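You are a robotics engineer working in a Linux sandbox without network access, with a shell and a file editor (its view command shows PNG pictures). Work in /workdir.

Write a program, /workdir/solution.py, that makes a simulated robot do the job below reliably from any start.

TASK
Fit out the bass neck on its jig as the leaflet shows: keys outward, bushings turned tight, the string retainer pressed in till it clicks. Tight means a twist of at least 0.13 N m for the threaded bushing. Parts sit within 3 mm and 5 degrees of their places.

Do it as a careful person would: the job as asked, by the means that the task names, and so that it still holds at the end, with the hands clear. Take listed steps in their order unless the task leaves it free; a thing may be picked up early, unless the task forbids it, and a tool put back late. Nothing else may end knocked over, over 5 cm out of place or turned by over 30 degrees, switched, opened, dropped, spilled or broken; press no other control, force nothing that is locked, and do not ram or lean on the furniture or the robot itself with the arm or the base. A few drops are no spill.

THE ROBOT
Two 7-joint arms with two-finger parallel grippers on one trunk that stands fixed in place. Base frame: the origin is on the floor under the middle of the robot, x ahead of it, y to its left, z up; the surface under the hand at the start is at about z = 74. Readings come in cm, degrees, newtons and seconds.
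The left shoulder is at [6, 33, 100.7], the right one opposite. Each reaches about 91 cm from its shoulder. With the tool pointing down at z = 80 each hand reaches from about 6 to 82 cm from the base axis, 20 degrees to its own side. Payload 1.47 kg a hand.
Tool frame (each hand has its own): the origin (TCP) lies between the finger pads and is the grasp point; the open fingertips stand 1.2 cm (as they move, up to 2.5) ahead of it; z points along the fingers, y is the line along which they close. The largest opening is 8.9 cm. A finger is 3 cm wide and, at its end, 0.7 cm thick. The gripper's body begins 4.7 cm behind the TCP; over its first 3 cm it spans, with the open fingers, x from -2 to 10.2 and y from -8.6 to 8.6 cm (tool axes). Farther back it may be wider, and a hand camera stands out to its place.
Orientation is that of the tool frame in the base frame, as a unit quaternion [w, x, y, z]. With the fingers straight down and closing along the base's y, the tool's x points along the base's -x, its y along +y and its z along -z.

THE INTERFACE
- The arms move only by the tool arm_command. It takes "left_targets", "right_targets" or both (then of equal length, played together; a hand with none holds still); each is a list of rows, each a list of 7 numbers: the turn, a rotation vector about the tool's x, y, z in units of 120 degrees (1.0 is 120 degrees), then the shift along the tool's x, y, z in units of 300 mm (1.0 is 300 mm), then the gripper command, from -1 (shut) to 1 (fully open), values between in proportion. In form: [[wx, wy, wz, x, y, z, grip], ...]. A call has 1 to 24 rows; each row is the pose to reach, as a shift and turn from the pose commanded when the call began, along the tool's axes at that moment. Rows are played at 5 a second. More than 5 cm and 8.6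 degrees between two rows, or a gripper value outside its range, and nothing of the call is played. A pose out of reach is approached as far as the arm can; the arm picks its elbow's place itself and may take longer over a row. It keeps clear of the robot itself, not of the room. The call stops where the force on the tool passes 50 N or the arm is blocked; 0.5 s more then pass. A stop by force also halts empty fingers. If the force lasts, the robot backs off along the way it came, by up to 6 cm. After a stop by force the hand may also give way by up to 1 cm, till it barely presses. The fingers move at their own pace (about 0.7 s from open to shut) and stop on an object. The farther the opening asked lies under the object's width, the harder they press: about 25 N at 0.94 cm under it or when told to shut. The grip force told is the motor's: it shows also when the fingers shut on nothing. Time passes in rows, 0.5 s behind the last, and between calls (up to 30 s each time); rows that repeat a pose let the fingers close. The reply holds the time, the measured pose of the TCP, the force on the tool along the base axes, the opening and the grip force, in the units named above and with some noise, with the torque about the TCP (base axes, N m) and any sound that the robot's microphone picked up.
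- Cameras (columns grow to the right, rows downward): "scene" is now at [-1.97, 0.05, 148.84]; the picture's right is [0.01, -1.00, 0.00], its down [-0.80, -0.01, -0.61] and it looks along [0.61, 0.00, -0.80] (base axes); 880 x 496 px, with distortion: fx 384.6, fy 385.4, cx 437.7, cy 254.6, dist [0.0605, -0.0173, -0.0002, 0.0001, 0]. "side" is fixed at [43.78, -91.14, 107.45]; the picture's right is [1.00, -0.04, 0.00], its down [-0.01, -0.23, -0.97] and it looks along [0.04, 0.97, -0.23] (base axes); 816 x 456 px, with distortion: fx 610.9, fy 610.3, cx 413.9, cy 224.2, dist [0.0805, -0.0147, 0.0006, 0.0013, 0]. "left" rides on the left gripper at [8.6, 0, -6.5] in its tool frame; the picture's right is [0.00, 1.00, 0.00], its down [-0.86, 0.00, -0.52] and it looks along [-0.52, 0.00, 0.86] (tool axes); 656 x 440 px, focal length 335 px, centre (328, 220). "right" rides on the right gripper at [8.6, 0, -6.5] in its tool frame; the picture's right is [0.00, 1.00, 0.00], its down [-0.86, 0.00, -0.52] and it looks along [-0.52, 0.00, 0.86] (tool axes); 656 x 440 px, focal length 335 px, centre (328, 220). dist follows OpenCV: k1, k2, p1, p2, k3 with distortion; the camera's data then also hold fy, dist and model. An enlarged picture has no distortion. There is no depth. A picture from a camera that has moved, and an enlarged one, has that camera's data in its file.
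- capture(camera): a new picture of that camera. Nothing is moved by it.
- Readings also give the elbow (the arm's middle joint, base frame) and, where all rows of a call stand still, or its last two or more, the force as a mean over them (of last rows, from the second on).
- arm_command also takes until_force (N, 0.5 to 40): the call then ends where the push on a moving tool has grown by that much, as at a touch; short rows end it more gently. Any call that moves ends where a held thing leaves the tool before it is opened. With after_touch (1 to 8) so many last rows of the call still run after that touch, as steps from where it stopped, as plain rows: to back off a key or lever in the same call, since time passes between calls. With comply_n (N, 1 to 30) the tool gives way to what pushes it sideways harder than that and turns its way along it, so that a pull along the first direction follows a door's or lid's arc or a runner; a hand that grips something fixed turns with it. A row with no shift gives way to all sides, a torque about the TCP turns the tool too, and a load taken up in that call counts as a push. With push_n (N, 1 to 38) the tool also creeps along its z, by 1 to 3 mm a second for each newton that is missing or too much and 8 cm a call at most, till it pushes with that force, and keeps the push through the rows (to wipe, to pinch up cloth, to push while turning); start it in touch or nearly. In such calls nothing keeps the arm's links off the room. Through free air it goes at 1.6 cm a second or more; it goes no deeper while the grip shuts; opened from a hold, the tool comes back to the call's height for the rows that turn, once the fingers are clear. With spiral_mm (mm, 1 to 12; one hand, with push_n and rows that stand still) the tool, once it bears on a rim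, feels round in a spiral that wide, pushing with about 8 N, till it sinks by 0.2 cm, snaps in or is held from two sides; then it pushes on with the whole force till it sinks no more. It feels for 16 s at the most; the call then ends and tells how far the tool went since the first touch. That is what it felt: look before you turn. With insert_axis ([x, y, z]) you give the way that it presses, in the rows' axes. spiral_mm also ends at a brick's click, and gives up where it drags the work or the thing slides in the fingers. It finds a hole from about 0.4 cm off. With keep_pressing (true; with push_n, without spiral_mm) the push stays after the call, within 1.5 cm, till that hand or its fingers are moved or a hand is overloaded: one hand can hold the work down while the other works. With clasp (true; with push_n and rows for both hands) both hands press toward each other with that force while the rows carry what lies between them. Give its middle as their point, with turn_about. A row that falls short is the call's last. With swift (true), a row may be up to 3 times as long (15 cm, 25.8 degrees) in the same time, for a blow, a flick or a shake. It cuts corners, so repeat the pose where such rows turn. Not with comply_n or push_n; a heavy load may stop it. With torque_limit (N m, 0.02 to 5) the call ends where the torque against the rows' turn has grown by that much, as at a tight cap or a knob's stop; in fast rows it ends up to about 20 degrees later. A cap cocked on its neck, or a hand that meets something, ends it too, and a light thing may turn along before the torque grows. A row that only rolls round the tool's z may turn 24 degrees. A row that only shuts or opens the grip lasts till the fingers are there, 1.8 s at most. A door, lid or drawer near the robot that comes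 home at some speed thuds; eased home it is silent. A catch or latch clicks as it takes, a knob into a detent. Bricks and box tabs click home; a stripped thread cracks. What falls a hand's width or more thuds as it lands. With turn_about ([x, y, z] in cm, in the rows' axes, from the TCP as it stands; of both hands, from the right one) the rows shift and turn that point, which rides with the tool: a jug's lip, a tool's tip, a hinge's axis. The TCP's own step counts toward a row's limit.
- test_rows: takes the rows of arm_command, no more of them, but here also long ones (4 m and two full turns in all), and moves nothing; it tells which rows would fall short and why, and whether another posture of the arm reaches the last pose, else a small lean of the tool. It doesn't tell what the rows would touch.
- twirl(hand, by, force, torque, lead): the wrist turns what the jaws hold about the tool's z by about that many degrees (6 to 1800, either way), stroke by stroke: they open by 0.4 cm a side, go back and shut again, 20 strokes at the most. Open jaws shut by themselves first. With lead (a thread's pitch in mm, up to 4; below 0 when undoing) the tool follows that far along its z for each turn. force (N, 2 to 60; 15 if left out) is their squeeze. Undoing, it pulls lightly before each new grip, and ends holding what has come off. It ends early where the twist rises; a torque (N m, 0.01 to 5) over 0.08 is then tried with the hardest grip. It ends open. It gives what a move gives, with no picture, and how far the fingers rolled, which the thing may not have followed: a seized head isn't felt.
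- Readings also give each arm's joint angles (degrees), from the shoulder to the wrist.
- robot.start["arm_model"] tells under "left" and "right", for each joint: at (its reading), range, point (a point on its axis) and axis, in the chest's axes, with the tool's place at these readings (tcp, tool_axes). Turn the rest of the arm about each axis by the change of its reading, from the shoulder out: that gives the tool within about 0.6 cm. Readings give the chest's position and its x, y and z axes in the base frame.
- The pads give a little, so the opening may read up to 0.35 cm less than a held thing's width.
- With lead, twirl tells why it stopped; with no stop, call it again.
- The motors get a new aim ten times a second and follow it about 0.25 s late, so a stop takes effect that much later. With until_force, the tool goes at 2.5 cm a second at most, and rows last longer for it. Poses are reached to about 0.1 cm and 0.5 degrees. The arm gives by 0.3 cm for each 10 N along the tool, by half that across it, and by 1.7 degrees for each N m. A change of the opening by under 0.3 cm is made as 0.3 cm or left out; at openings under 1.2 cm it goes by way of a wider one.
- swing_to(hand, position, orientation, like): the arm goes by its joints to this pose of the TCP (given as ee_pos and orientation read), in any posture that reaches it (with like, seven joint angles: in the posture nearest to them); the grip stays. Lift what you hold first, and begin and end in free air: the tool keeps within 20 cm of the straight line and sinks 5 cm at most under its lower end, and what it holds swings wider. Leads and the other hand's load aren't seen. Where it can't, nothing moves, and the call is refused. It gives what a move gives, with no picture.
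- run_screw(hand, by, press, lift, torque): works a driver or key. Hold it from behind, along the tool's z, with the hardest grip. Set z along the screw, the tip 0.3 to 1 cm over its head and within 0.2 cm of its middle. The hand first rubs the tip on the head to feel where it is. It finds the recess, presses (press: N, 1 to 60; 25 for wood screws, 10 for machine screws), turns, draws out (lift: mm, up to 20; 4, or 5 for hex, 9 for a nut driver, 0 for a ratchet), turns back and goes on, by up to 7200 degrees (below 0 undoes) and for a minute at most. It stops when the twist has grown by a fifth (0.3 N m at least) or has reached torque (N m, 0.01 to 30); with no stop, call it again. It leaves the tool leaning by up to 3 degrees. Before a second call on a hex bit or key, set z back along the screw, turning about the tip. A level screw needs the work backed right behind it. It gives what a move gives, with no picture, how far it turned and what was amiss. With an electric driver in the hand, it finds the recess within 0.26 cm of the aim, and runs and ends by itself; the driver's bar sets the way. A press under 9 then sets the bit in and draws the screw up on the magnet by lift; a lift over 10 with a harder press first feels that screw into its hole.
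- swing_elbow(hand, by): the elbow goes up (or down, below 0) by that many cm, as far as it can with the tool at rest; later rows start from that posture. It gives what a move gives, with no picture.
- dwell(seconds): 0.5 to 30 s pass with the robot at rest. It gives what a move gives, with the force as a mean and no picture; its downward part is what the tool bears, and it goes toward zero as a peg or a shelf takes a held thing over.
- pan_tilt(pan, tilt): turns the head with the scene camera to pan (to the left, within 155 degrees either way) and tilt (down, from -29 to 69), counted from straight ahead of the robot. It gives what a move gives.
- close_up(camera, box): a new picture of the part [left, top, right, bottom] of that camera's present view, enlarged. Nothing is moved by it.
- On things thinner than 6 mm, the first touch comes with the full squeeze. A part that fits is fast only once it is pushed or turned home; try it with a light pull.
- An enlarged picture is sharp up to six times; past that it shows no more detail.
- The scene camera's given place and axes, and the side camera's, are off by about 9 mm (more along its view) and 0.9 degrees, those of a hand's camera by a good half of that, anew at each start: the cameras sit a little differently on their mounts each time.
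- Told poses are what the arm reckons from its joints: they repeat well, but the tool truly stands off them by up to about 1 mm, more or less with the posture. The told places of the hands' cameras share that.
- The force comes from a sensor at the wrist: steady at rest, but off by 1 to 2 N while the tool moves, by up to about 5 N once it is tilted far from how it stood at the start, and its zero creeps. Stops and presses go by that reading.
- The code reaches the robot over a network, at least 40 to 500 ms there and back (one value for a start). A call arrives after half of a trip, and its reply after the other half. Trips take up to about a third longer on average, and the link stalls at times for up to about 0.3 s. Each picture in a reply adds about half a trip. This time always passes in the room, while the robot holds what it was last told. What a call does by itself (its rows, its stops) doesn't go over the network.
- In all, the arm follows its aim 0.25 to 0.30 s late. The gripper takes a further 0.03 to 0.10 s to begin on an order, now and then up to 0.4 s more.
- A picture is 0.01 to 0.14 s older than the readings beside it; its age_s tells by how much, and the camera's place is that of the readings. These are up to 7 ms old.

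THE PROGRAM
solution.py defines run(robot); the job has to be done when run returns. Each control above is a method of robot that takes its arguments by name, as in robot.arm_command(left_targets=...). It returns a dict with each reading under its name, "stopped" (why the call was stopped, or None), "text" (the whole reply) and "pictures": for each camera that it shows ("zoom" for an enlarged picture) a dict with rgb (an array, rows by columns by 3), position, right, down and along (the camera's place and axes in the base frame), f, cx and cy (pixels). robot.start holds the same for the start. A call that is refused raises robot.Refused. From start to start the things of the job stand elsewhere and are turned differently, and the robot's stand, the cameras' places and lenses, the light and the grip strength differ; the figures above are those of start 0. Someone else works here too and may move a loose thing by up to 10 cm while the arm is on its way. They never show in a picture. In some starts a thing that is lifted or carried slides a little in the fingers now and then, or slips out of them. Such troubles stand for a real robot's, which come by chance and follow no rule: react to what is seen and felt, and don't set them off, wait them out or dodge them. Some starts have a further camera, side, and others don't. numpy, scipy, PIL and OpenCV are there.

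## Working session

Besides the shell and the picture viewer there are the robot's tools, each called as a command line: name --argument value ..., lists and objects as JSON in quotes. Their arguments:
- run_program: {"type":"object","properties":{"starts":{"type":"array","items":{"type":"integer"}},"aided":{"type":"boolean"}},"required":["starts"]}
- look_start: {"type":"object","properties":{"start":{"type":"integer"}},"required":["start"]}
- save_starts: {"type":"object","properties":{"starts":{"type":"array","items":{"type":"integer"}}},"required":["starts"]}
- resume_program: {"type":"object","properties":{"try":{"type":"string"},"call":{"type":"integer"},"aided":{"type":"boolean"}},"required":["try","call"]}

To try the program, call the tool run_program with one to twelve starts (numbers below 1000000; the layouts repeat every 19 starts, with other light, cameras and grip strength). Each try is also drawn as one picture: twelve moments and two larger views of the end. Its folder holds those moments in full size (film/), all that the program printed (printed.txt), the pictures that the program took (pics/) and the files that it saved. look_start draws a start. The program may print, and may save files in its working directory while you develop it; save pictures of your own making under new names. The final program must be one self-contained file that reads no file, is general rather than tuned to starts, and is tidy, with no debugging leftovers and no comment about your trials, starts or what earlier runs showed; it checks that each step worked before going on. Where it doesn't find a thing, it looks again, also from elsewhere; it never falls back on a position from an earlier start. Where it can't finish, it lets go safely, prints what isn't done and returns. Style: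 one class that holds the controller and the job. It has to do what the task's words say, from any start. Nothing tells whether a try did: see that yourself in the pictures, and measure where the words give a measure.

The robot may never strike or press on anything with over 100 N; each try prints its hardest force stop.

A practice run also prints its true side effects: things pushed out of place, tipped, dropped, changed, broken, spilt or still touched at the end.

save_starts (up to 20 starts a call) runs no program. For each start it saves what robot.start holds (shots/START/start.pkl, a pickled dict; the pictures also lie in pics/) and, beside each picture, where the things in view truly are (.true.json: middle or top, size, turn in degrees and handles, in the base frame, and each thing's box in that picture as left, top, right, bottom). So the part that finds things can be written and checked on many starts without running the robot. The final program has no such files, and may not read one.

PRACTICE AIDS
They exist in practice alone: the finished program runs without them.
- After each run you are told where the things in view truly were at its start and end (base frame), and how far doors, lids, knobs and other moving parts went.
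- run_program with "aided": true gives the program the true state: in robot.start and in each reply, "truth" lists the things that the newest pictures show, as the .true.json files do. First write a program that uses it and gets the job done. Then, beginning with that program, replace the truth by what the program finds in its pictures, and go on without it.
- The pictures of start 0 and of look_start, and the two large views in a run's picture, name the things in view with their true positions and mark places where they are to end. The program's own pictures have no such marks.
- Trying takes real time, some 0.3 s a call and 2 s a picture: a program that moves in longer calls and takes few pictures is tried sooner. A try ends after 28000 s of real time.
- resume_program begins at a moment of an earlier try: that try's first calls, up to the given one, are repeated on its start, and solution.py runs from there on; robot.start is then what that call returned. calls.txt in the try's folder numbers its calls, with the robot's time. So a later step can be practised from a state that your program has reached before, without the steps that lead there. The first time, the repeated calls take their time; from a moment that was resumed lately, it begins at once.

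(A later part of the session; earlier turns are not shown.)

```bash
cd /workdir; cat src/d_motion.py src/e_finding.py
```

```text
# ------------------------------------------------------------------------- controller and job

class NeckFitter:
    """Drives both arms and does the job. A step that cannot be finished raises RuntimeError."""

    def __init__(self, robot):
        self.robot = robot
        self.state = dict(robot.start)
        self.aim = {hand: self.tool(hand) for hand in HANDS}
        self.opening = {hand: WIDE_OPEN for hand in HANDS}
        self.mount = {hand: CAMERA_MOUNT for hand in HANDS}
        self.jig = {}
        self.things = []
        self.surveyed = False
        self.ruled_out = []
        self.tried = []
        self.held = {}
        self.fitted = {}
        self.clicked = False

    # ------------------------------------------------------------------------- readings

    def call(self, control, **arguments):
        try:
            reply = getattr(self.robot, control)(**arguments)
        except self.robot.Refused as refusal:
            raise RuntimeError(f"{control} was refused: {refusal}") from refusal
        self.state.update(reply)
        self.clicked |= any(sound in str(reply.get("heard")) for sound in ("snap", "click"))
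        return reply

    def tool(self, hand):
        w, x, y, z = self.state[hand + "_orientation"]
        return step([*self.state[hand + "_ee_pos"], *Rotation.from_quat([x, y, z, w]).as_rotvec(degrees=True)])

    def width(self, hand):
        return self.state[hand + "_width"]

    # ----------------------------------------------------------------------- kinematics

    def forward(self, hand, joints):
        """The tool's pose at these joint angles, and a point and the axis of each joint."""
        model = self.robot.start["arm_model"][hand]
        frame = np.eye(4)
        frame[:3] = np.c_[np.transpose(self.state["chest axes"]), self.state["chest position"]]
        points, axes = [], []
        for point, axis, turn in zip(model["point"], np.array(model["axis"]), joints - model["at"]):
            points.append(apply(frame, point))
            axes.append(frame[:3, :3] @ axis)
            joint = step([0, 0, 0, *axis / norm(axis) * turn])
            frame = frame @ moved(joint, *(point - apply(joint, point)))
        tool = np.eye(4)
        tool[:3] = np.c_[np.transpose(model["tool_axes"]), model["tcp"]]
        return frame @ tool, np.array(points), np.array(axes)

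    def posture(self, hand, target):
        """The elbow-up joint angles for a tool pose, or None where it is out of reach."""
        wrist, camera = apply(target, [(0, 0, -25), (9, 0, -7)])
        x, y, z = wrist - SHOULDER[hand]
        if norm([x, y, z]) > 76 or min(norm((each - SHOULDER[OTHER[hand]])[:2]) for each in (wrist, camera)) < KEEP_OFF:
            return None
        bearing = -SIDE[hand] * np.degrees(np.arctan2(y, x))
        bend = np.interp(np.hypot(x, y), [15, 70], [160, 50])
        roll = wrap(SIDE[hand] * yaw_of(target) + bearing + 180)
        joints = np.array([bearing, 100 - 0.75 * bend, 0, bend, 0, 60, roll])
        for _ in range(40):
            tool, points, axes = self.forward(hand, joints)
            miss = between(tool, target)
            miss = np.r_[tool[:3, :3] @ miss[:3], 20 * tool[:3, :3] @ np.radians(miss[3:])]
            if norm(miss) < 0.05:
                joints[6] = wrap(joints[6])
                limits = np.array(self.robot.start["arm_model"][hand]["range"])
                inside = (joints > limits[:, 0] + 8).all() and (joints < limits[:, 1] - 6).all()
                return joints if inside and joints[3] > 36 else None
            jacobian = np.r_[np.cross(axes, tool[:3, 3] - points).T, 20 * axes.T]
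            jacobian[:, 2] = 0
            change = np.degrees(jacobian.T @ np.linalg.solve(jacobian @ jacobian.T + 0.5 * np.eye(6), miss))
            joints += change * min(1, 20 / np.abs(change).max())
        return None

    # --------------------------------------------------------------------------- motion

    def send(self, hand, poses, **options):
        """Play tool poses as rows, and keep track of the pose that the arm is now told to hold."""
        grip = float(np.clip(2 * self.opening[hand] / WIDE_OPEN - 1, -1, 1))
        rows = [between(self.aim[hand], target) for target in poses]
        rows = [[*map(float, row[3:] / 120), *map(float, row[:3] / 30), grip] for row in rows]
        reply = self.call("arm_command", **{hand + "_targets": rows}, **options)
        reached = poses[-1]
        if reply["stopped"]:
            legs = zip([self.aim[hand], *poses], poses)
            reached = min((a @ step(share * between(a, b)) for a, b in legs for share in np.linspace(0, 1, 21)),
                          key=lambda each: norm(between(each, self.tool(hand)) * [1, 1, 1, 0.1, 0.1, 0.1]))
        miss = between(reached, self.tool(hand))
        astray = norm(miss[:3]) > 0.15 or norm(miss[3:]) > 1
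        self.aim[hand] = reached @ step(miss * (1 if astray else 0.25))
        return reply

    def move(self, hand, *targets, pace=4.0, **options):
        """Go along straight lines through the targets, pace cm to a row. False if stopped."""
        while targets:
            poses = []
            for start, target in zip([self.aim[hand], *targets], targets):
                change = between(start, target)
                count = int(np.ceil(max(norm(change[:3]) / pace, norm(change[3:]) / 8, 1e-3) - 1e-6))
                poses += [start @ step(change * (i + 1) / count) for i in range(count)]
            poses, targets = (poses + poses[-1:])[:24], poses[24:]
            if self.send(hand, poses, **options)["stopped"]:
                return False
        return True

    def grip(self, hand, opening):
        self.opening[hand] = opening
        self.send(hand, [self.aim[hand]] * 2)
        return self.width(hand)

    def swing(self, hand, target):
        """Take the empty hand to a pose in free air, in the elbow-up posture."""
        joints = self.posture(hand, target)
        if joints is None:
            raise RuntimeError(f"the {hand} hand cannot reach {target[:3, 3].round()}")
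        x, y, z, w = Rotation.from_matrix(target[:3, :3]).as_quat()
        self.call("swing_to", hand=hand, position=target[:3, 3].tolist(),
                  orientation=[float(v) for v in (w, x, y, z)], like=joints.tolist())
        self.aim[hand] = self.tool(hand)

    def rise(self, hand):
        """Draw the hand straight up into free air."""
        if self.aim[hand][2, 3] < TABLE + FREE_AIR - 1.5:
            self.move(hand, at_height(self.aim[hand], TABLE + FREE_AIR))

    def travel(self, hand, target):
        """Take the empty hand to a pose by way of free air, with the other hand out of its way."""
        self.park(OTHER[hand])
        self.rise(hand)
        low = target[2, 3] < TABLE + FREE_AIR - 1.5
        self.swing(hand, at_height(target, TABLE + FREE_AIR) if low else target)
        if low and not self.move(hand, target):
            raise RuntimeError(f"the {hand} hand met something on its way down")

    def park(self, hand):
        rest = downward(32, 45 * SIDE[hand], TABLE + 28, 120 * SIDE[hand])
        if norm(between(self.tool(hand), rest)[:3]) > 1:
            self.rise(hand)
            self.swing(hand, rest)

    # -------------------------------------------------------------------------- pictures

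    def look(self, hand, point=None, span=None):
        """A picture from a hand camera, enlarged round a point so that it is span cm high."""
        if point is None:
            picture = self.call("capture", camera=hand)["pictures"][hand]
        else:
            x, y, depth = apply(inv(self.tool(hand) @ self.mount[hand]), point)
            half = np.array([328, 220]) * np.clip(335 * span / depth / 440, 1 / 6, 1)
            middle = np.clip([328 + 335 * x / depth, 220 + 335 * y / depth], half, [656, 440] - half)
            box = [int(round(v)) for v in (*middle - half, *middle + half)]
            picture = self.call("close_up", camera=hand, box=box)["pictures"]["zoom"]
        axes = Rotation.from_matrix(np.c_[picture["right"], picture["down"], picture["along"]]).as_matrix()
        tool = self.tool(hand)
        tool[:3, :3] = axes @ CAMERA_MOUNT[:3, :3].T
        return SimpleNamespace(
            hand=hand, tool=tool, camera=tool @ self.mount[hand], rgb=picture["rgb"], f=picture["f"],
            centre=np.array([picture["cx"], picture["cy"]]) - 0.5,
            soft=cv2.GaussianBlur(np.sqrt(picture["rgb"].astype(np.float32)), (0, 0), 0.9),
            fingers=[box_planes(*box) for box in hand_boxes(self.width(hand))[:-1]])

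    def look_from(self, hand, options, point=None, span=None):
        """A picture from the first of the tool poses that the hand reaches with its elbow in free air."""
        for target in options:
            joints = self.posture(hand, target)
            if joints is not None and joints[1] > -55 and joints[3] < 160:
                with suppress(RuntimeError):
                    self.travel(hand, target)
                    return self.look(hand, point, span)
        raise RuntimeError(f"the {hand} hand cannot look from {options[0][:3, 3].round()}")

    def look_down(self, hand, point, span=None):
        """A picture from above: enlarged round the point, or a wide one with the fingers to one side."""
        height, aside = (24, 0) if span else (36, 5)
        options = [pose(*point, yaw * SIDE[hand] + 90, roll=180 + oblique) @ pose(0, 0, -height, roll=tilt)
                   @ pose(y=aside) @ inv(CAMERA_MOUNT)
                   for oblique, tilt in ((0, 0), (0, 15), (20, 0), (-20, 0)) for yaw in (180, 135, 90, 45, 0)]
        return self.look_from(hand, options, point if span else None, span)

    def look_at(self, hand, point, yaw, height, span, aside=0.0):
        """An enlarged picture of a point, with the fingers pointing down from a height above it."""
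        options = [downward(*point, yaw + turn) @ pose(pitch=lean) @ pose(0.6 * height - 4.7, aside, -height)
                   for turns in ((0, 40, -40, 80, -80), (120, -120, 180))
                   for lean, turn in product((0, 15, -15, 30), turns)]
        return self.look_from(hand, options, point, span)

    # --------------------------------------------------------------------------- finding

    def find_jig(self):
        """Find the jig, then calibrate each hand's camera on the end of it that lies nearer."""
        sightings = []
        for x, y in ((58, 17), (72, 17), (44, 17), (58, -5), (58, 35)):
            view = self.look_down("left", (x, y, TABLE))
            sightings.append((match_jig([view], 0, (x, y), (18, 25), range(-111, -68, 3), 12), view))
            if sightings[-1][0].score > 0.65:
                break
        best, view = max(sightings, key=lambda sighting: sighting[0].score)
        if best.score < 0.42:
            raise RuntimeError("the jig was not found")
        jig, self.mount["left"] = refine([remounted(view, best.mount)], "jig", best.poses[0]).pose, best.mount
        for hand, along in (("left", 0), ("right", CRADLE)):
            point, side = apply(jig, [along, 0, PLATE_TOP]), SIDE[hand]
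            views = [self.look_at(hand, point, yaw * side, height, 13, aside * side)
                     for yaw, height, aside in ((200, 18, 8), (200, 13, -8), (110, 13, 0), (20, 13, 8), (20, 20, -8))]
            self.mount[hand], jig, support = calibrate(views, jig, along)
            if support < 0.5:
                raise RuntimeError(f"the {hand} camera could not be calibrated")
            self.jig[hand] = jig
        self.things = [SimpleNamespace(kind="jig", pose=self.jig["left"], fixed=True)]
        return self.things[0]

    def on_jig(self, along, across):
        return apply(self.jig["left"], [along, across, 0])

    def missing(self, kind):
        return LOOSE[kind].count - sum(thing.kind == kind for thing in self.things)

    def survey(self):
        """Find every loose thing afresh, looking from further places while any is missing."""
        rounds = ([("left", -12, -9), ("left", -3, 11), ("left", 13, -9), ("right", 37, -9), ("right", 33, 11)],
                  [("right", 44, 0), ("right", 24, -4), ("left", 2, -14), ("left", -20, 4), ("left", 14, 8)])
        corners = apply(self.jig["left"], WORK_AREA)[:, :2]
        low, high = corners.min(axis=0), corners.max(axis=0)
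        views = []
        for places in rounds:
            views += [self.look_down(hand, self.on_jig(along, across)) for hand, along, across in places]
            self.things = [thing for thing in self.things if thing.fixed]
            for kind in filter(self.missing, LOOSE):
                self.spot(views, kind, candidates(views, kind, low, high, 25, fallen=False))
            if not any(map(self.missing, GRASPS)):
                break
        for kind in filter(self.missing, GRASPS):
            self.search(views, kind, candidates(views, kind, low, high, 10, levels=LEVELS))
        self.surveyed = True

    def is_new(self, kind, frame, rivals):
        """Whether a place is neither known to be wrong nor taken by a thing of the rival kinds."""
        return not (any(covers(thing, frame[:3, 3], 0.3) for thing in self.things if thing.kind in rivals)
                    or any(kind == other and apart(frame, place) < 1.5 for other, place in self.ruled_out))

    def spot(self, views, kind, found):
        """Add the missing things of a kind that plainly lie on the table."""
        for frame, score in found:
            if self.missing(kind) and score > LOOSE[kind].least and self.is_new(kind, frame, ["jig", *GRASPS]):
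                fit = refine(views, kind, frame, ON_TABLE, 0.4, self.screens(), sway=SWAY)
                if fit.support > 0.55:
                    self.things.append(SimpleNamespace(kind=kind, pose=fit.pose, fixed=False))

    def search(self, views, kind, found):
        """Look closely at the likeliest places of a thing that has fallen over or onto others."""
        screens = self.screens()
        fits = [fit_loosely(views, kind, [frame], screens) for frame, _ in found if self.is_new(kind, frame, [kind])]
        fits.sort(key=lambda fit: -fit.evidence)
        places = [fit.pose for fit in fits if not too_dark(views, kind, fit.pose)]
        for frame in islice((each for each in places if self.missing(kind) and self.is_new(kind, each, [kind])), 6):
            thing = SimpleNamespace(kind=kind, pose=frame, fixed=False)
            with suppress(RuntimeError):
                self.inspect("left" if frame[1, 3] > -5 else "right", thing)
                if self.is_new(kind, thing.pose, [kind]):
                    self.things.append(thing)

    def screens(self, *left_out):
        """The known things that may hide an edge, for the fitting functions."""
        return [(thing.pose, SHAPES[thing.kind].planes, 0.08) for thing in self.things
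                if not any(thing is each for each in left_out)]

    def close_views(self, hand, point, span):
        """Enlarged pictures of a point from all the sides that can be reached, by this hand first."""
        for each, yaw in product((hand, OTHER[hand]), (None, 90, 200)):
            with suppress(RuntimeError):
                if yaw is None:
                    yield self.look_down(each, point, span)
                else:
                    yield self.look_at(each, point, yaw * SIDE[each], 13, span)

    def inspect(self, hand, thing):
        """Look closely at a thing from several sides and correct its pose, however it lies."""
        kind, place, others = thing.kind, thing.pose[:2, 3], self.screens(thing)
        sights = self.close_views(hand, moved(thing.pose, z=0.5)[:3, 3], LOOSE[kind].span + 3)
        views = list(islice(sights, 2))
        starts = [thing.pose, *(frame for frame, _ in candidates(views[:1], kind, place - 2, place + 2, 1))]
        fit = best_fit(views, kind, starts, ON_TABLE, 0.3, others, sway=SWAY)
        if views and (fit.support < 0.72 or off_table(kind, fit.pose)):
            views += islice(sights, 1)
            spread = ANYHOW if off_table(kind, fit.pose) else ON_TABLE
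            fit = refine(views, kind, fit.pose, spread, 0.3, others, sway=SWAY)
            free = fit_anyhow(views, kind, thing.pose, others)
            if free.evidence > fit.evidence and (spread == ANYHOW or free.support > fit.support + 0.1):
                fit = free
        if kind == "nut":
            either_way_up = [fit.pose, fit.pose @ pose(z=1.2, pitch=180)]
            fit = best_fit(views, kind, either_way_up, ON_TABLE, 0.15, others, sway=SWAY)
        sunk = fit.pose[2, 3] < settled(kind, fit.pose)[2, 3] - 0.4
        scant = fit.evidence <= (2.5 if kind == "retainer" else 7) * len(views)
        if fit.support < 0.6 or scant or sunk or too_dark(views, kind, fit.pose):
            self.ruled_out.append((kind, thing.pose))
            raise RuntimeError(f"the {kind} is not where it was seen")
        thing.pose = fit.pose

    def nearest(self, kind, goal):
        """The loose thing of a kind that is the least way off a goal."""
        if not self.surveyed:
            self.survey()
        loose = [thing for thing in self.things if thing.kind == kind and not thing.fixed]
        if not loose:
            self.ruled_out.clear()
            raise RuntimeError(f"no {kind} was found")
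        return min(loose, key=lambda each: apart(each.pose, goal) - 100 * off_table(kind, each.pose)
                   + (kind == "head") * abs(wrap(yaw_of(each.pose) - yaw_of(goal))) / 10)
```

```bash
cd /workdir; cat src/g_job.py; cat src/a_geometry.py; cat dev/fake.py dev/log.py; python3 /tmp/d.py 2>&1 | grep -v '^ ' | head -40
```

```text
    # --------------------------------------------------------------------------- the job

    def fit_head(self, post):
        """Put a machine head into a pocket, its key pointing away from the jig's middle line."""
        jig = self.fitted["jig"]
        goal = jig.pose @ head_seat(*post)
        head = self.nearest("head", goal @ pose(y=-3))
        self.clear_away("head", [goal], head)
        self.fetch(head, [goal])
        self.carry("left", moved(goal, z=1.4))
        self.insert("left", goal, PLATE_TOP - POCKET_FLOOR, 0.3, base=jig)
        self.release("left").pose = goal
        return head

    def check_seated(self, *names):
        """Look at fitted things from two sides. One that is out of its seat counts as loose again."""
        things = [self.fitted[name] for name in names]
        point = np.mean([thing.pose[:3, 3] for thing in things], axis=0) + [0, 0, 1]
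        span = LOOSE[things[0].kind].span + 6
        views = [self.look_at("left", point, yaw, 16, span) for yaw in (90, 200)]
        for name, thing in zip(names, things):
            fit = refine(views, thing.kind, thing.pose, (0.3, 0.3, 0.3, 5, 5, 5), 0.3, self.screens(thing))
            if fit.support < 0.4 or norm(fit.pose[:3, 3] - thing.pose[:3, 3]) > 0.35 or tilt_of(fit.pose) > 5:
                self.fitted.pop(name).fixed = False
        if not all(name in self.fitted for name in names):
            raise RuntimeError(f"a {things[0].kind} is out of its seat")

    def fit_neck(self):
        """Lower the neck over the posts, with its heel in the cradle."""
        seat = pose(z=NECK_SEAT)
        goals = [self.jig["left"] @ seat]
        neck = self.nearest("neck", goals[0])
        self.inspect("left", neck)
        if off_table("neck", neck.pose) or tilt_of(neck.pose) > 2:
            self.move_into_the_open(neck, goals)
        elif not self.choose_grasp(HANDS, neck, ["fit", "move"]):
            self.drag_nearer(neck, goals)
        self.check_seated(*(f"head {number}" for number in range(1, 5)))
        hand, _ = self.fetch(neck, goals)
        goal = self.jig[hand] @ seat
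        self.sight_held(hand)
        if abs(wrap(yaw_of(neck.pose) - yaw_of(goal))) > 25:
            pivot = apply(goal, [NECK_BALANCE, -5, 6.5])
            for frame in (neck.pose, goal):
                self.held[hand].origin = []
                self.carry(hand, moved(frame, *pivot - apply(frame, [NECK_BALANCE, 0, 0])))
        self.carry(hand, moved(goal, z=6.5))
        self.insert(hand, goal, 4.2, 0.35)
        self.release(hand).pose = goals[0]
        self.rise(hand)
        if self.press(apply(neck.pose, [0, 0, HEADSTOCK_TOP]), 10) > 0.15:
            raise RuntimeError("the neck is not down on the machine heads")
        return neck

    def start_bushing(self, number):
        """Slide a bushing down a post, as far as its thread."""
        head = self.fitted[f"head {number}"]
        seat = head.pose @ pose(z=BODY_TOP + HEADSTOCK_TOP - BARREL)
        bushing = self.nearest("bushing", seat)
        _, goal = self.fetch(bushing, [seat @ pose(yaw=turn) for turn in range(0, 360, 60)])
        rim = POST_TOP - BODY_TOP - HEADSTOCK_TOP + BARREL
        self.carry("left", moved(goal, z=rim + 0.9))
        goal = self.insert("left", goal, rim, 1.0, 6, head, parallax=0.12)
        self.release("left").pose = at_height(goal, bushing.pose[2, 3])
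        return bushing

    def tighten_bushing(self, number):
        """Turn a bushing till it is down on the headstock and a fresh twist no longer moves it."""
        bushing = self.fitted[f"bushing {number}"]
        seat = at_height(bushing.pose, TABLE + NECK_SEAT + HEADSTOCK_TOP - BARREL)

        def on_flats(near_yaw):
            yaw = near_yaw + wrap(yaw_of(bushing.pose) + 30 - near_yaw, 60)
            return downward(*seat[:2, 3], max(seat[2, 3], bushing.pose[2, 3]) + 1.03 + tip_ahead(1.7), yaw)

        if norm(self.aim["left"][:3, 3] - on_flats(180)[:3, 3]) > 1:
            self.opening["left"] = 2.7
            self.travel("left", moved(on_flats(180), z=3))
        stalled = False
        for _ in range(12):
            self.move("left", on_flats(yaw_of(self.aim["left"])), until_force=5)
            stop = self.call("twirl", hand="left", by=1800, force=15, torque=TWIST, lead=0.9)["stopped"]
            self.aim["left"], self.opening["left"] = self.tool("left"), self.width("left")
            starts = [pose(*moved(seat, z=z)[:3, 3], yaw_of(self.aim["left"]) + turn)
                      for z in (0, 0.4) for turn in (10, 30, 50)]
            fit = best_fit([self.look("left", seat[:3, 3], 6)], "bushing", starts, (0.05, 0.05, 0.5, 0, 0, 10), 0.3,
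                           self.screens(bushing))
            if fit.support < 0.5 or stop and fit.pose[2, 3] > seat[2, 3] + 0.2:
                break
            turned = wrap(yaw_of(fit.pose) - yaw_of(bushing.pose), 60)
            bushing.pose = moved(fit.pose, *(seat - fit.pose)[:2, 3])
            if stalled and "twist" in str(stop) and abs(turned) < 1.5:
                return bushing
            stalled = "twist" in str(stop)
        raise RuntimeError("the bushing did not turn down tight")

    def fit_nut(self):
        """Put the nut into its slot, press it down and centre it."""
        neck = self.fitted["neck"]
        nut = self.nearest("nut", neck.pose)
        _, goal = self.fetch(nut, [neck.pose @ pose(NUT_SLOT, 0, SLOT_FLOOR, turn) for turn in (0, 180)])
        self.carry("left", moved(goal, z=1.6))
        seat = self.insert("left", goal, FRETBOARD_TOP - SLOT_FLOOR, 0.35, base=neck)
        self.release("left").pose = seat
        if abs(self.press(apply(seat, [0, 0, 1.2]), 10)) > 0.25:
            raise RuntimeError("the nut is not down in its slot")
        self.centre_nut(nut, goal)
        return nut

    def centre_nut(self, nut, goal):
        """Look at the nut from above, and slide it along its slot while it is off the middle."""
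        self.grip("left", 1.8)
        for _ in range(3):
            view = self.look("left", goal[:3, 3], 8)
            seat = self.sight_seat(view, self.fitted["neck"], goal)
            starts = [seat @ pose(y=y) for y in (0, -0.25, 0.25, -0.5, 0.5)]
            fit = best_fit([view], "nut", starts, (0.3, 0.3, 0, 0, 0, 1), 0.15, self.screens(nut))
            off = between(seat, fit.pose)[1]
            if fit.support < 0.6 or abs(off) < 0.13:
                return
            yaw = 180 + wrap(yaw_of(seat) + 90, 180)
            self.move("left", downward(*apply(fit.pose, [0, 0, 0.8 + tip_ahead(0.6)]), yaw), until_force=5)
            self.grip("left", 0)
            self.move("left", moved(self.aim["left"], *-off * seat[:2, 1]))
            self.grip("left", 1.8)
            self.move("left", moved(self.aim["left"], z=3.5))

    def fit_retainer(self):
        """Start the retainer's pin in the small hole and press it till it clicks."""
        neck = self.fitted["neck"]
        retainer = self.nearest("retainer", neck.pose)
        seat = neck.pose @ pose(RETAINER_HOLE, 0, HEADSTOCK_TOP + 0.7)
        _, goal = self.fetch(retainer, [seat @ pose(yaw=turn) for turn in ROUND])
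        self.carry("left", moved(goal, z=1.7))
        self.clicked = False
        goal = self.insert("left", goal, 0.9, 0.45, 10, neck)
        self.release("left", 0.6).pose = goal
        for force in (30, 36, 40):
            height = self.press(apply(goal, [0, 0, 0.4]), force)
            if self.clicked and abs(height) < 0.3:
                return retainer
        raise RuntimeError("the retainer did not click")

    def steps(self):
        """The job's steps by name, in the leaflet's order. Each returns the thing that it has dealt with."""
        steps = {"jig": self.find_jig}
        for number, post in enumerate(POSTS, 1):
            steps[f"head {number}"] = partial(self.fit_head, post)
        steps["neck"] = self.fit_neck
        for number in range(1, 5):
            steps[f"bushing {number}"] = partial(self.start_bushing, number)
            steps[f"tightening {number}"] = partial(self.tighten_bushing, number)
        return {**steps, "nut": self.fit_nut, "retainer": self.fit_retainer}

    def work(self):
        """Do the first step that is not done; after trouble, let go, look round afresh and try again."""
        steps, troubles = self.steps(), Counter()
        while (left := [name for name in steps if name not in self.fitted]) and troubles[left[0]] < TRIES:
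            try:
                self.fitted[left[0]] = steps[left[0]]()
                self.fitted[left[0]].fixed = True
            except FAULTS as trouble:
                print(f"{left[0]}: {trouble}")
                troubles[left[0]] += 1
                self.surveyed = False
                with suppress(*FAULTS):
                    self.let_go()
        for hand in HANDS:
            with suppress(RuntimeError):
                self.park(hand)
        print("Not done: " + ", ".join(left) if left else "The neck is fitted out.")


def run(robot):
    NeckFitter(robot).work()
"""Fit out a bass neck on its jig: machine heads, neck, bushings, nut and string retainer.

Lengths are in cm, angles in degrees, and poses are 4 x 4 matrices. Every part has a small edge
model. The hand cameras are calibrated on the jig, parts are found by matching their models to
the pictures, and each part is measured again in the fingers before it is put in.
"""
from collections import Counter
from contextlib import suppress
from functools import partial
from itertools import islice, product
from types import SimpleNamespace

import cv2
import numpy as np
from numpy.linalg import inv, norm
from scipy import fft
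from scipy.optimize import least_squares
from scipy.spatial import ConvexHull, KDTree
from scipy.spatial.transform import Rotation

TABLE = 74.0
HANDS = ("left", "right")
SIDE = {"left": 1, "right": -1}
OTHER = {"left": "right", "right": "left"}
SHOULDER = {hand: np.array([6, 33 * SIDE[hand], 100.7]) for hand in HANDS}
KEEP_OFF = 10.0  # the least level distance of a wrist or hand camera from the other shoulder
WIDE_OPEN = 8.88
TRIES = 10  # how often a step is begun before it is given up
FAULTS = (RuntimeError, ValueError, LookupError)  # a failed check, or a fit that finds nothing to work on
FREE_AIR = 14.0  # the TCP's height over the table at which the fingers clear all the work
TWIST = 0.2  # the twist in N m at which a bushing counts as tight, with a margin over the 0.13 asked for
SWAY = 0.08  # how far the tool may truly stand off its told place
GIVE = 0.03  # how far the arm gives along the tool for each newton


# ---------------------------------------------------------------------------------- poses

def pose(x=0.0, y=0.0, z=0.0, yaw=0.0, pitch=0.0, roll=0.0):
    result = np.eye(4)
    result[:3, :3] = Rotation.from_euler("ZYX", [yaw, pitch, roll], degrees=True).as_matrix()
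    result[:3, 3] = x, y, z
    return result


def step(vector):
    """The pose given by a shift and a rotation vector."""
    result = np.eye(4)
    result[:3, :3] = cv2.Rodrigues(np.radians(np.asarray(vector[3:], float)))[0]
    result[:3, 3] = vector[:3]
    return result


def between(a, b):
    """The shift and rotation vector that lead from pose a to pose b, in the axes of a."""
    change = inv(a) @ b
    return np.r_[change[:3, 3], Rotation.from_matrix(change[:3, :3]).as_rotvec(degrees=True)]


def apply(frame, points):
    return np.asarray(points, float) @ frame[:3, :3].T + frame[:3, 3]


def moved(frame, x=0.0, y=0.0, z=0.0):
    """The pose shifted along the base axes."""
    result = frame.copy()
    result[:3, 3] += x, y, z
    return result


def at_height(frame, z):
    return moved(frame, z=z - frame[2, 3])


def downward(x, y, z, yaw):
    """A tool pose with the fingers down; at yaw 0 the camera is on the robot's side."""
    return pose(x, y, z, yaw, pitch=180)


def yaw_of(frame):
    return np.degrees(np.arctan2(-frame[0, 1], frame[1, 1]))


def tilt_of(frame):
    """How far a thing's z is off the vertical."""
    return angle(frame[:3, 2], [0, 0, 1])


def wrap(angle, period=360):
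    return (angle + period / 2) % period - period / 2


def angle(a, b):
    return np.degrees(np.arccos(np.clip(np.dot(a, b) / norm(a) / norm(b), -1, 1)))


def apart(a, b):
    """The level distance of two poses."""
    return norm(a[:2, 3] - b[:2, 3])


from data import *
def fitter(n=7, jig=(71.3,16)):
    r=SimpleNamespace(start=pickle.load(open('/workdir/shots/%d/start.pkl'%n,'rb')))
    f=NeckFitter(r); J=pose(*jig,TABLE,-90); f.jig={'left':J,'right':J}
    f.things=[SimpleNamespace(kind='jig',pose=J,fixed=True)]
    return f
def add_heads(f):
    f.things+=[SimpleNamespace(kind='head',pose=f.jig['left']@head_seat(*p),fixed=True) for p in POSTS]


# ---- dev hooks
import pickle, time, os, sys, traceback
np.set_printoptions(precision=2, suppress=True, linewidth=200)
DEV = SimpleNamespace(n=0, pic=0, f=None, truth={})
_call, _refine, _look = NeckFitter.call, refine, NeckFitter.look
def call(self, control, **a):
    DEV.f = self; DEV.n += 1
    r = _call(self, control, **a)
    for t in r.get('truth', []): DEV.truth[(t['name'], tuple(t['centre']))] = t
    if control in ('capture', 'close_up'): return r
    h = a.get('hand') or ('left' if 'left_targets' in a else 'right')
    T = self.tool(h)
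    o = {k: v for k, v in a.items() if k not in ('left_targets', 'right_targets', 'hand', 'position', 'orientation', 'like')}
    import sys
    who = '<'.join(sys._getframe(i).f_code.co_name for i in (2, 3, 4) if sys._getframe(i - 1).f_code.co_name != 'run' and sys._getframe(i).f_code.co_name not in ('send','w')) if True else ''
    print('#%d %.0fs %s %s %s n=%d' % (DEV.n, r['time'], who, control[:5], h[0], len(a.get(h + '_targets', []))), o or '', T[:3, 3], 'yaw %.1f tilt %.1f w %.2f' % (yaw_of(T), angle(T[:3, 2], [0, 0, -1]), r[h + '_width']), 'F', r[h + '_contact_force'],
          'q', np.round(r[h + '_joint angles']).astype(int).tolist(), 'M', r[h + '_wrist_torque'], (r['stopped'] or '').replace('the force on the tool changed by as much as was asked','TOUCH').split('; the commanded pose')[0])
    extra = [l for l in r['text'].split('\n') if not l.startswith(('time', 'left_', 'right_', 'chest', 'head pan', 'truth')) and len(l) < 500 and l.strip() and l.strip() != str(r['stopped']).strip()]
    ks = [k for k in r if not k.startswith(('left_', 'right_', 'left joints', 'right joints', 'stopped in', 'stops so far')) and k not in ('time', 'stopped', 'text', 'pictures', 'truth', 'chest position', 'chest axes', 'head pan, tilt')]
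    if ks: print('    ', {k: r[k] for k in ks})
    return r
def look(self, hand, point=None, span=None):
    v = _look(self, hand, point, span); DEV.pic += 1; v.n = DEV.n
    d = dict(vars(v)); del d['soft']; pickle.dump(d, open('v%03d.pkl' % DEV.n, 'wb'))
    return v
def note(tag, who, views, kind, frame, fit, spread, reach, others, axes):
    T = fit.pose
    d = between(frame, T) if axes is None else np.r_[(inv(axes) @ T)[:3, 3] - (inv(axes) @ frame)[:3, 3], axes[:3, :3].T @ frame[:3, :3] @ between(frame, T)[3:]]
    print('  ', tag, who, kind, [v.n for v in views], 'sup %.2f ev %.0f' % (fit.support, fit.evidence), T[:3, 3], 'yaw %.1f tilt %.0f' % (yaw_of(T), tilt_of(T)), 'd', d)
    pickle.dump(dict(who=who, kind=kind, frame=frame, T=T, spread=spread, reach=reach, others=others, axes=axes, views=[v.n for v in views]), open('f%03d_%s_%d.pkl' % (DEV.n, kind, len([f for f in os.listdir('.') if f.startswith('f%03d_' % DEV.n)])), 'wb'))
def refine(views, kind, frame, spread=ON_TABLE, reach=0.3, others=(), axes=None, sway=0.0):
    fit = _refine(views, kind, frame, spread, reach, others, axes, sway)
    who = sys._getframe(1).f_code.co_name
    if who not in ('<genexpr>', '<listcomp>'): note('fit', who, views, kind, frame, fit, spread, reach, others, axes)
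    return fit
NeckFitter.call, NeckFitter.look = call, look
_best = best_fit
def best_fit(views, kind, starts, spread, reach, others=(), axes=None, sway=0.0):
    fit = _best(views, kind, starts, spread, reach, others, axes, sway)
    note('best', sys._getframe(1).f_code.co_name, views, kind, starts[0], fit, spread, reach, others, axes)
    return fit
_take, _sight = NeckFitter.take, NeckFitter.sight_held
def take(self, thing, plan):
    def p():
        t = time.time(); g = plan(); T = thing.pose @ g.hold
        print('   plan', thing.kind, g.use, g.hand, 'w %.1f o %.1f' % (g.width, g.opening), 'lean %.0f roll %.0f' % (angle(T[:3, 2], [0, 0, -1]), np.degrees(np.arcsin(T[2, 1]))), 'to', g.goal[:3, 3], 'tilt %.0f' % tilt_of(g.goal), '%.1fs' % (time.time() - t)); return g
    return _take(self, thing, p)
def sight_held(self, hand):
    before = self.held[hand].pose; v = _sight(self, hand); after = self.held[hand].pose; d = after[:3, 3] - before[:3, 3]; r = before[:3, :3] @ between(before, after)[3:]
    if norm(d) > .2 or norm(r) > 2: print('   SLID', d, r)
    return v
NeckFitter.take, NeckFitter.sight_held = take, sight_held
def dump(f):
    pickle.dump(dict(mount=f.mount, jig=f.jig, things=f.things, held=f.held, opening=f.opening, fitted=f.fitted, surveyed=f.surveyed), open('state%03d.pkl' % DEV.n, 'wb'))
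def wrapm(name):
    fn = getattr(NeckFitter, name, None)
    if fn is None: return
    def w(self, *a, **k):
        dump(self); print('==', name, a, 'call', DEV.n)
        out = fn(self, *a, **k)
        if name == 'survey': print('   things', [(t.kind, t.pose[:2, 3].round(1).tolist(), round(yaw_of(t.pose))) for t in self.things if not t.fixed])
        if name == 'find_jig': print('   jig', [(J[:2, 3], round(float(yaw_of(J)), 2), between(CAMERA_MOUNT, self.mount[h])) for h, J in self.jig.items()])
        return out
    setattr(NeckFitter, name, w)
for _n in ('find_jig', 'survey', 'fit_head', 'fit_neck', 'start_bushing', 'tighten_bushing', 'fit_nut', 'fit_retainer'): wrapm(_n)
def wrapr(name):
    fn = getattr(NeckFitter, name)
    def w(self, *a, **k):
        out = fn(self, *a, **k); print('   ->', name, np.round(out, 3)); return out
    setattr(NeckFitter, name, w)
for _n in ('press', 'lower'): wrapr(_n)
_run = run
def run(robot):
    import sys, io
    real = sys.stdout; sys.stdout = open('log.txt', 'w', buffering=1); t = time.time()
    try: (globals().get('dev_run') or _run)(robot)
    except Exception: traceback.print_exc(file=sys.stdout)
    finally: sys.stdout.close(); sys.stdout = real
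    L = open('log.txt').read().split('\n')
    print('real %.0fs' % (time.time() - t), '|'.join(l[:90] for l in L if l and not l.startswith(('#', '  ', '==', 'Traceb')))[-400:])
def restore(robot, path):
    f = NeckFitter(robot); s = pickle.load(open(path, 'rb')); vars(f).update(s); DEV.n = int(path[-7:-4]); return f
0.0 [np.float64(0.5), np.float64(0.59), np.float64(1.08)] 117.53202500366217
0.0 [np.float64(0.5), np.float64(0.58), np.float64(1.08)] 132.53346679744794
0.0 [np.float64(0.5), np.float64(0.58), np.float64(1.07)] 147.53523825567072
0.0 [np.float64(0.5), np.float64(0.58), np.float64(1.07)] None
0.0 [np.float64(0.5), np.float64(0.58), np.float64(1.07)] None
0.17 [np.float64(0.5), np.float64(0.58), np.float64(1.07)] None
None
0.0 [np.float64(0.5), np.float64(0.59), np.float64(1.08)] 115.76793886706452
0.0 [np.float64(0.5), np.float64(0.59), np.float64(1.08)] 130.76935788863875
0.0 [np.float64(0.5), np.float64(0.59), np.float64(1.08)] 145.77112388955925
0.0 [np.float64(0.5), np.float64(0.59), np.float64(1.08)] None
0.0 [np.float64(0.5), np.float64(0.59), np.float64(1.08)] None
0.21 [np.float64(0.5), np.float64(0.59), np.float64(1.08)] None
None
3.55 [np.float64(0.5), np.float64(0.59), np.float64(1.08)] 121.1316740134427
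3.48 [np.float64(0.5), np.float64(0.58), np.float64(1.08)] 136.13339757472068
3.6 [np.float64(0.5), np.float64(0.58), np.float64(1.07)] None
3.8 [np.float64(0.5), np.float64(0.58), np.float64(1.07)] None
3.89 [np.float64(0.5), np.float64(0.58), np.float64(1.07)] None
3.72 [np.float64(0.5), np.float64(0.58), np.float64(1.07)] None
None
---
[np.float64(104.61572759786361), np.float64(149.61988260749706), None, np.float64(-120.3705047788941), np.float64(-75.37067902346453), np.float64(-30.374833926765916), np.float64(14.619464321859482), np.float64(59.61555474626638)] [np.float64(0.0), np.float64(0.0), np.float64(0.0), np.float64(0.0)] 0.06666666666666002 -0.5 []
[[-0.    1.    0.   51.29]
+++


None
None
121.1316740134427 [ 26.31   5.63   0.   146.75  -1.85  28.12 121.13] [ 26.48  -9.12   0.   142.21  -1.19  47.41 120.48]
```

```bash
cd /workdir; cat src/c_vision.py
```

```text
# --------------------------------------------------------------------------------- vision

def project(view, points):
    """Pixels of points given in the camera's axes."""
    return view.f * points[..., :2] / np.maximum(points[..., 2:], 0.5) + view.centre


def screened(points, eye, solids, margin):
    """Which points lie in or behind convex solids, grown by the margin, as seen from the eye."""
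    hidden = np.zeros(len(points), bool)
    for planes in solids:
        outside = points @ planes[:, :3].T + planes[:, 3] - margin
        rate = (eye - points) @ planes[:, :3].T + 1e-9
        crossing = -outside / rate
        enter = np.where(rate < 0, crossing, 0).max(axis=1)
        hidden |= np.maximum(enter, 0) < np.where(rate > 0, crossing, 1).min(axis=1)
    return hidden


def outline_from(shape, eye):
    """Which edge samples show from the eye, given in the shape's axes."""
    facing = np.einsum("nkj,nj->nk", shape.normals, eye - shape.points) > 0
    shown = (facing[:, 0] != facing[:, 1]) | (facing.all(axis=1) & shape.crisp)
    shown[shown] = ~screened(shape.points[shown], eye, shape.planes, -0.02)
    return shown


def in_sight(view, points, others=()):
    """Which points (base axes) lie in the picture, clear of the fingers and of other things."""
    pixels = project(view, apply(inv(view.camera), points))
    seen = (pixels > 6).all(axis=1) & (pixels < np.array(view.rgb.shape[1::-1]) - 6).all(axis=1)
    for frame, solids, margin in [(view.tool, view.fingers, 0.12), *others]:
        local = inv(frame)
        seen[seen] = ~screened(apply(local, points[seen]), apply(local, view.camera[:3, 3]), solids, margin)
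    return seen


def find_edges(view, pixels, tangents, reach):
    """Search across each edge sample: the edge's offset, normal and strength, in pixels."""
    normals = tangents[:, ::-1] * [-1, 1]
    offsets = np.arange(-reach - 1.0, reach + 2.0)
    grid = (pixels[:, None, None] + normals[:, None, None] * offsets[:, None, None]
            + tangents[:, None, None] * np.array([-2.0, 0.0, 2.0])[:, None])
    grid = grid.astype(np.float32).reshape(len(pixels), -1, 2)
    profile = cv2.remap(view.soft, grid, None, cv2.INTER_LINEAR, borderMode=cv2.BORDER_REPLICATE)
    slope = norm(np.gradient(profile.reshape(len(pixels), -1, 3, 3).mean(axis=2), axis=1), axis=2)
    middle = slope[:, 1:-1]
    peaks = middle * (middle >= slope[:, :-2]) * (middle >= slope[:, 2:])
    merit = np.sqrt(peaks) * np.exp(-(offsets[1:-1] / reach) ** 2)
    best, index = merit.argmax(axis=1) + 1, np.arange(len(pixels))
    before, peak, after = (slope[index, best + i] for i in (-1, 0, 1))
    fraction = np.clip(0.5 * (before - after) / (before - 2 * peak + after - 1e-9), -1, 1)
    strength = np.clip((peak - 0.08) / 0.25, 0, 1) * (merit.max(axis=1) > 0)
    return offsets[best] + fraction, normals, strength


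def align(views, shape, placing, spread, reach, others=()):
    """Fit parameters to the edges in the views.

    placing(parameters, number) gives the shape's pose in the base frame as that view sees it, spread
    is each parameter's expected size and reach the farthest that an edge may be off, in cm. Returns
    the parameters, the length of the model's edges in sight and the share that the pictures bear out.
    """
    spread = np.asarray(spread, float)
    values = np.zeros(len(spread))
    for distance in [*np.geomspace(reach, 0.06, 6), 0.06]:
        errors, slopes, weights, lengths, scales = [], [], [], [], []
        for number, view in enumerate(views):
            frame = placing(values, number)
            shown = outline_from(shape, apply(inv(frame), view.camera[:3, 3]))
            shown[shown] = in_sight(view, apply(frame, shape.points[shown]), others)
            if shown.sum() < 6:
                continue
            points, to_camera = shape.points[shown], inv(view.camera)
            pixels = project(view, apply(to_camera @ frame, points))
            tangents = project(view, apply(to_camera @ frame, points + 0.01 * shape.tangents[shown])) - pixels
            tangents /= norm(tangents, axis=1, keepdims=True) + 1e-9
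            scale = view.f / np.median(apply(to_camera @ frame, points)[:, 2])
            search = int(max(2, round(distance * scale)))
            offsets, normals, strength = find_edges(view, pixels, tangents, search)
            shifted = [project(view, apply(to_camera @ placing(values + change, number), points)) - pixels
                       for change in 1e-2 * np.eye(len(values))]
            errors.append(offsets)
            slopes.append(100 * np.einsum("knj,nj->nk", np.array(shifted), normals))
            lengths.append(shape.lengths[shown])
            weights.append(strength * lengths[-1] / 0.25)
            scales.append(np.full(len(points), max(0.7, search / 4)))
        if not errors:
            return values, 0.0, 0.0
        errors, slopes, weights, lengths, scales = map(np.concatenate, (errors, slopes, weights, lengths, scales))
        change = np.zeros(len(values))
        for _ in range(8):
            trust = weights / (scales ** 2 + (errors - slopes @ change) ** 2)
            change = np.linalg.solve(slopes.T @ (slopes * trust[:, None]) + np.diag(spread ** -2),
                                     slopes.T @ (trust * errors) - values / spread ** 2)
        values = values + change
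    borne_out = 0.25 * np.sum(weights * (np.abs(errors - slopes @ change) < 2 * scales))
    return values, lengths.sum(), borne_out / lengths.sum()


ON_TABLE, ANYHOW = (1, 1, 0, 0, 0, 20), (1, 1, 1, 20, 20, 20)


def refine(views, kind, frame, spread=ON_TABLE, reach=0.3, others=(), axes=None, sway=0.0):
    """Fit a thing's pose to the views.

    The spread applies along the axes given, else the base's. Sway is how far each camera may stand
    off its told place. The fit's support is the share of the thing's edges that the pictures bear
    out; its evidence is the length of those edges less the length of the others.
    """
    free = np.flatnonzero(spread)
    pivot = moved(np.eye(4), *frame[:3, 3]) if axes is None else axes
    rest = inv(pivot) @ frame

    def placing(values, number=None):
        vector = np.zeros(6)
        vector[free] = values[:len(free)]
        placed = pivot @ step(vector) @ rest
        if not sway or number is None:
            return placed
        return moved(placed, *views[number].camera[:3, :2] @ values[len(free):].reshape(-1, 2)[number])

    sizes = [*np.asarray(spread)[free], *([sway] * 2 * len(views) if sway else [])]
    values, length, support = align(views, SHAPES[kind], placing, sizes, reach, others)
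    return SimpleNamespace(pose=placing(values), support=support, evidence=length * (2 * support - 1))


def best_fit(views, kind, starts, *arguments, **options):
    return max((refine(views, kind, start, *arguments, **options) for start in starts), key=lambda fit: fit.evidence)


def overhead(view, low, size, z, pitch):
    """The view redrawn on a level grid (rows along x, columns along y), and where it is valid."""
    x, y = np.meshgrid(low[0] + pitch * np.arange(size[0]), low[1] + pitch * np.arange(size[1]), indexing="ij")
    points = np.dstack([x, y, np.full_like(x, z)])
    local = apply(inv(view.camera), points)
    soft = cv2.GaussianBlur(view.soft, (0, 0), 0.3 * pitch * view.f / np.median(local[..., 2]))
    image = cv2.remap(soft, project(view, local).astype(np.float32), None, cv2.INTER_LINEAR,
                      borderMode=cv2.BORDER_REPLICATE)
    coarse = points[::4, ::4]
    valid = in_sight(view, coarse.reshape(-1, 3)).reshape(coarse.shape[:2]).astype(np.float32)
    valid = cv2.resize(cv2.erode(valid, np.ones((3, 3))), size[::-1])
    return image, valid * (local[..., 2] / norm(local, axis=2)) ** 2 / norm(local, axis=2)


def edge_field(views, low, size, z, pitch):
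    """Edge directions on a level grid as complex numbers at twice the angle, averaged over views."""
    total, weight = np.zeros(size, np.complex64), np.full(size, 1e-4, np.float32)
    for view in views:
        image, valid = overhead(view, low, size, z, pitch)
        slope = cv2.Sobel(image, -1, 0, 1, scale=1 / 8) + 1j * cv2.Sobel(image, -1, 1, 0, scale=1 / 8)
        field = (slope ** 2).sum(axis=2)
        total += valid * field / (np.abs(field) + 0.04)
        weight += valid
    field = total / weight
    return cv2.GaussianBlur(field.real, (0, 0), 0.7) + 1j * cv2.GaussianBlur(field.imag, (0, 0), 0.7)


def spot_field(views, low, size, z, pitch, tint):
    """How far small spots stand out from their surroundings in a mix of the log colours, 0 to 1."""
    total, weight = np.zeros(size), np.full(size, 1e-4)
    disc = cv2.getStructuringElement(cv2.MORPH_ELLIPSE, (int(3 / pitch) | 1,) * 2)
    for view in views:
        image, valid = overhead(view, low, size, z, pitch)
        total += valid * np.tanh(4 * cv2.morphologyEx(np.log(image + 1) @ tint, cv2.MORPH_TOPHAT, disc)) ** 2
        weight += valid
    return total / weight


def spot_template(corners, size, pitch):
    """Plus over the solids' footprint and minus in a band round it, with the origin at cell 0."""
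    inside = np.zeros(size, np.uint8)
    for solid in corners:
        cells = (solid[:, 1::-1] / pitch + np.array(size[::-1]) // 2) * 16
        cv2.fillConvexPoly(inside, cv2.convexHull(cells.astype(np.int32)), 1, shift=4)
    distance = cv2.distanceTransform(1 - inside, cv2.DIST_L2, 3) * pitch
    band = (distance > 0.15) & (distance < 0.8)
    return fft.ifftshift(inside / inside.sum() - band / band.sum())


def match(views, kind, resting, low, high, yaws, count, extent=12.0, pitch=0.125):
    """The best poses of a thing that rests in the given way, by correlating outline and tint."""
    shape = SHAPES[kind]
    shown = outline_from(shape, apply(inv(resting), [0.1, 0.1, 500]))
    points, tangents = apply(resting, shape.points), shape.tangents @ resting[:3, :3].T
    shown &= (norm(points[:, :2], axis=1) < extent) & (np.abs(tangents[:, 2]) < 0.5)
    points, tangents, lengths = points[shown], tangents[shown], shape.lengths[shown]
    border = norm(points[:, :2], axis=1).max() + 1.5
    origin = np.asarray(low, float) - border
    size = tuple(fft.next_fast_len(int(n)) for n in (np.asarray(high) + border - origin) / pitch)
    layers = np.round(points[:, 2] / 0.4)
    layers = [layers == n for n in np.unique(layers) if lengths[layers == n].sum() > 0.06 * lengths.sum()]
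    spectra = [fft.fft2(edge_field(views, origin, size, points[layer, 2].mean(), pitch)) for layer in layers]
    tint = LOOSE[kind].tint if kind in LOOSE else None
    if tint:
        spots = fft.fft2(spot_field(views, origin, size, points[:, 2].mean(), pitch, np.array(tint, float)))
    best, best_yaw = np.full(size, -1.0), np.zeros(size)
    for yaw in yaws:
        turn = np.exp(1j * np.radians(yaw))
        places = (points[:, 0] + 1j * points[:, 1]) * turn / pitch
        values = -((tangents[:, 0] + 1j * tangents[:, 1]) * turn) ** 2 * lengths / lengths.sum()
        total = 0
        for layer, spectrum in zip(layers, spectra):
            template = np.zeros(size, np.complex64)
            cells = places[layer].real.round().astype(int), places[layer].imag.round().astype(int)
            np.add.at(template, cells, values[layer])
            total = total + spectrum * fft.fft2(template).conj()
        if tint:
            template = spot_template([apply(pose(yaw=yaw) @ resting, s) for s in shape.solids], size, pitch)
            total = (total + spots * fft.fft2(template).conj()) / 2
        score = fft.ifft2(total).real
        best_yaw[score > best], best = yaw, np.maximum(best, score)
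    x, y = np.meshgrid(*(origin[i] + pitch * np.arange(size[i]) for i in range(2)), indexing="ij")
    best[(x < low[0]) | (x > high[0]) | (y < low[1]) | (y > high[1])] = -1
    found = []
    while len(found) < count and best.max() > 0:
        cell = np.unravel_index(best.argmax(), size)
        found.append((pose(x[cell], y[cell], 0, best_yaw[cell]) @ resting, best[cell]))
        best[np.hypot(x - x[cell], y - y[cell]) < 1.5] = -1
    return found


def candidates(views, kind, low, high, count, fallen=True, levels=(0,)):
    """Poses and scores of a loose thing, the best first: as it lies as a rule, or also after a fall."""
    loose, found = LOOSE[kind], []
    for resting, z in product(loose.ways if fallen else loose.usual, levels):
        turns = range(0, loose.symmetry if tilt_of(resting) % 180 < 1 else 360, loose.turn)
        found += match(views, kind, moved(resting, z=z), low, high, turns, count)
    return sorted(found, key=lambda each: -each[1])


def too_dark(views, kind, frame):
    """Whether a nut's outline holds dark wood rather than bone, as it does where it follows two frets."""
    if kind != "nut":
        return False
    points = apply(frame, (0, 0, 0.6) + 0.6 * (SHAPES[kind].points - (0, 0, 0.6)))
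    pixels = [project(view, apply(inv(view.camera), points[in_sight(view, points)])).astype(int) for view in views]
    blues = np.concatenate([view.rgb[each[:, 1], each[:, 0], 2] for view, each in zip(views, pixels)])
    return np.sum(blues > 95) <= len(blues) / 2


def fit_loosely(views, kind, starts, others):
    """The best fit of a thing that may lie in any way, from rough guesses."""
    return best_fit(views, kind, starts, ANYHOW, min(1.0, LOOSE[kind].span / 12), others, sway=SWAY)


def fit_anyhow(views, kind, guess, others):
    """Fit a thing that lies near a guessed pose in any way."""
    found = candidates(views[:1], kind, guess[:2, 3] - 3, guess[:2, 3] + 3, 1, levels=LEVELS)
    fit = fit_loosely(views, kind, [guess, *(frame for frame, _ in found)], others)
    if fit.support < 0.7:
        middle = SHAPES[kind].corners.mean(axis=0)
        spun = [pose(*apply(frame, middle), turn) @ moved(frame, *-apply(frame, middle))
                for frame, _ in found[:5] for turn in range(30, 360, 30)]
        fit = fit_loosely(views, kind, [fit.pose, *spun], others)
    radii = [norm(np.delete(SHAPES[kind].corners, axis, axis=1), axis=1).max() for axis in range(3)]
    nudges = np.diag([0.6, 0.6, 0.6, *np.minimum(70 / np.array(radii), [15, 15, 25])])
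    for _ in range(4):
        starts = [fit.pose @ step(nudge) for nudge in (*nudges, *-nudges, (0, 0, 0, 0, 0, 0))]
        fit, before = fit_loosely(views, kind, starts, others), fit
        if fit.support < before.support + 0.02:
            break
    return fit


def covers(thing, point, margin):
    """Whether a point lies within the margin of a thing's footprint."""
    outline = cv2.convexHull(apply(thing.pose, SHAPES[thing.kind].corners)[:, :2].astype(np.float32))
    return cv2.pointPolygonTest(outline, (float(point[0]), float(point[1])), True) > -margin


def remounted(view, mount):
    return SimpleNamespace(**{**vars(view), "camera": view.tool @ mount})


def match_jig(views, along, middle, reach, yaws, extent):
    """Match the jig's part at x = along in each view, with the camera at several depths along its line of sight.

    Returns the best of these: its mean score, the camera's mount and the jig's pose in each view.
    """
    resting, low, high = pose(-along, 0, TABLE), np.subtract(middle, reach), np.add(middle, reach)
    options = []
    for ahead in np.linspace(-2.4, 2.4, 7):
        mount = CAMERA_MOUNT @ pose(z=ahead)
        found = sum((match([remounted(view, mount)], "jig", resting, low, high, yaws, 1, extent) for view in views), [])
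        if len(found) == len(views):
            poses, scores = zip(*found)
            options.append(SimpleNamespace(score=np.mean(scores), mount=mount, poses=poses))
    return max(options, key=lambda option: option.score)


def calibrate(views, jig, along):
    """Fit a hand camera's mount and the jig's pose to views of the jig's part at x = along."""
    spread = np.array([0.5, 0.5, 0.5, 0.7, 0.7, 0.7, 2, 2, 3])
    marks = level(rectangle(6, 6, along), PLATE_TOP)
    rough = match_jig(views, along, apply(jig, [along, 0, 0])[:2], 3.5, yaw_of(jig) + np.arange(-3, 4), 8)
    views = [remounted(view, rough.mount) for view in views]

    def jig_at(values):
        return jig @ pose(along + values[6], values[7], 0, values[8]) @ pose(-along)

    def placing(values, view):
        return view.camera @ inv(view.camera @ step(values[:6])) @ jig_at(values)

    def misfit(values):
        misses = [project(view, apply(inv(view.camera) @ placing(values, view), marks))
                  - project(view, apply(inv(view.camera) @ frame, marks)) for view, frame in zip(views, rough.poses)]
        return np.r_[np.ravel(misses) / 4, values / spread]

    first = least_squares(misfit, np.zeros(9), loss="soft_l1").x
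    values, _, support = align(views, SHAPES["jig"], lambda change, n: placing(first + change, views[n]), spread, 0.3)
    return rough.mount @ step((first + values)[:6]), jig_at(first + values), support
```

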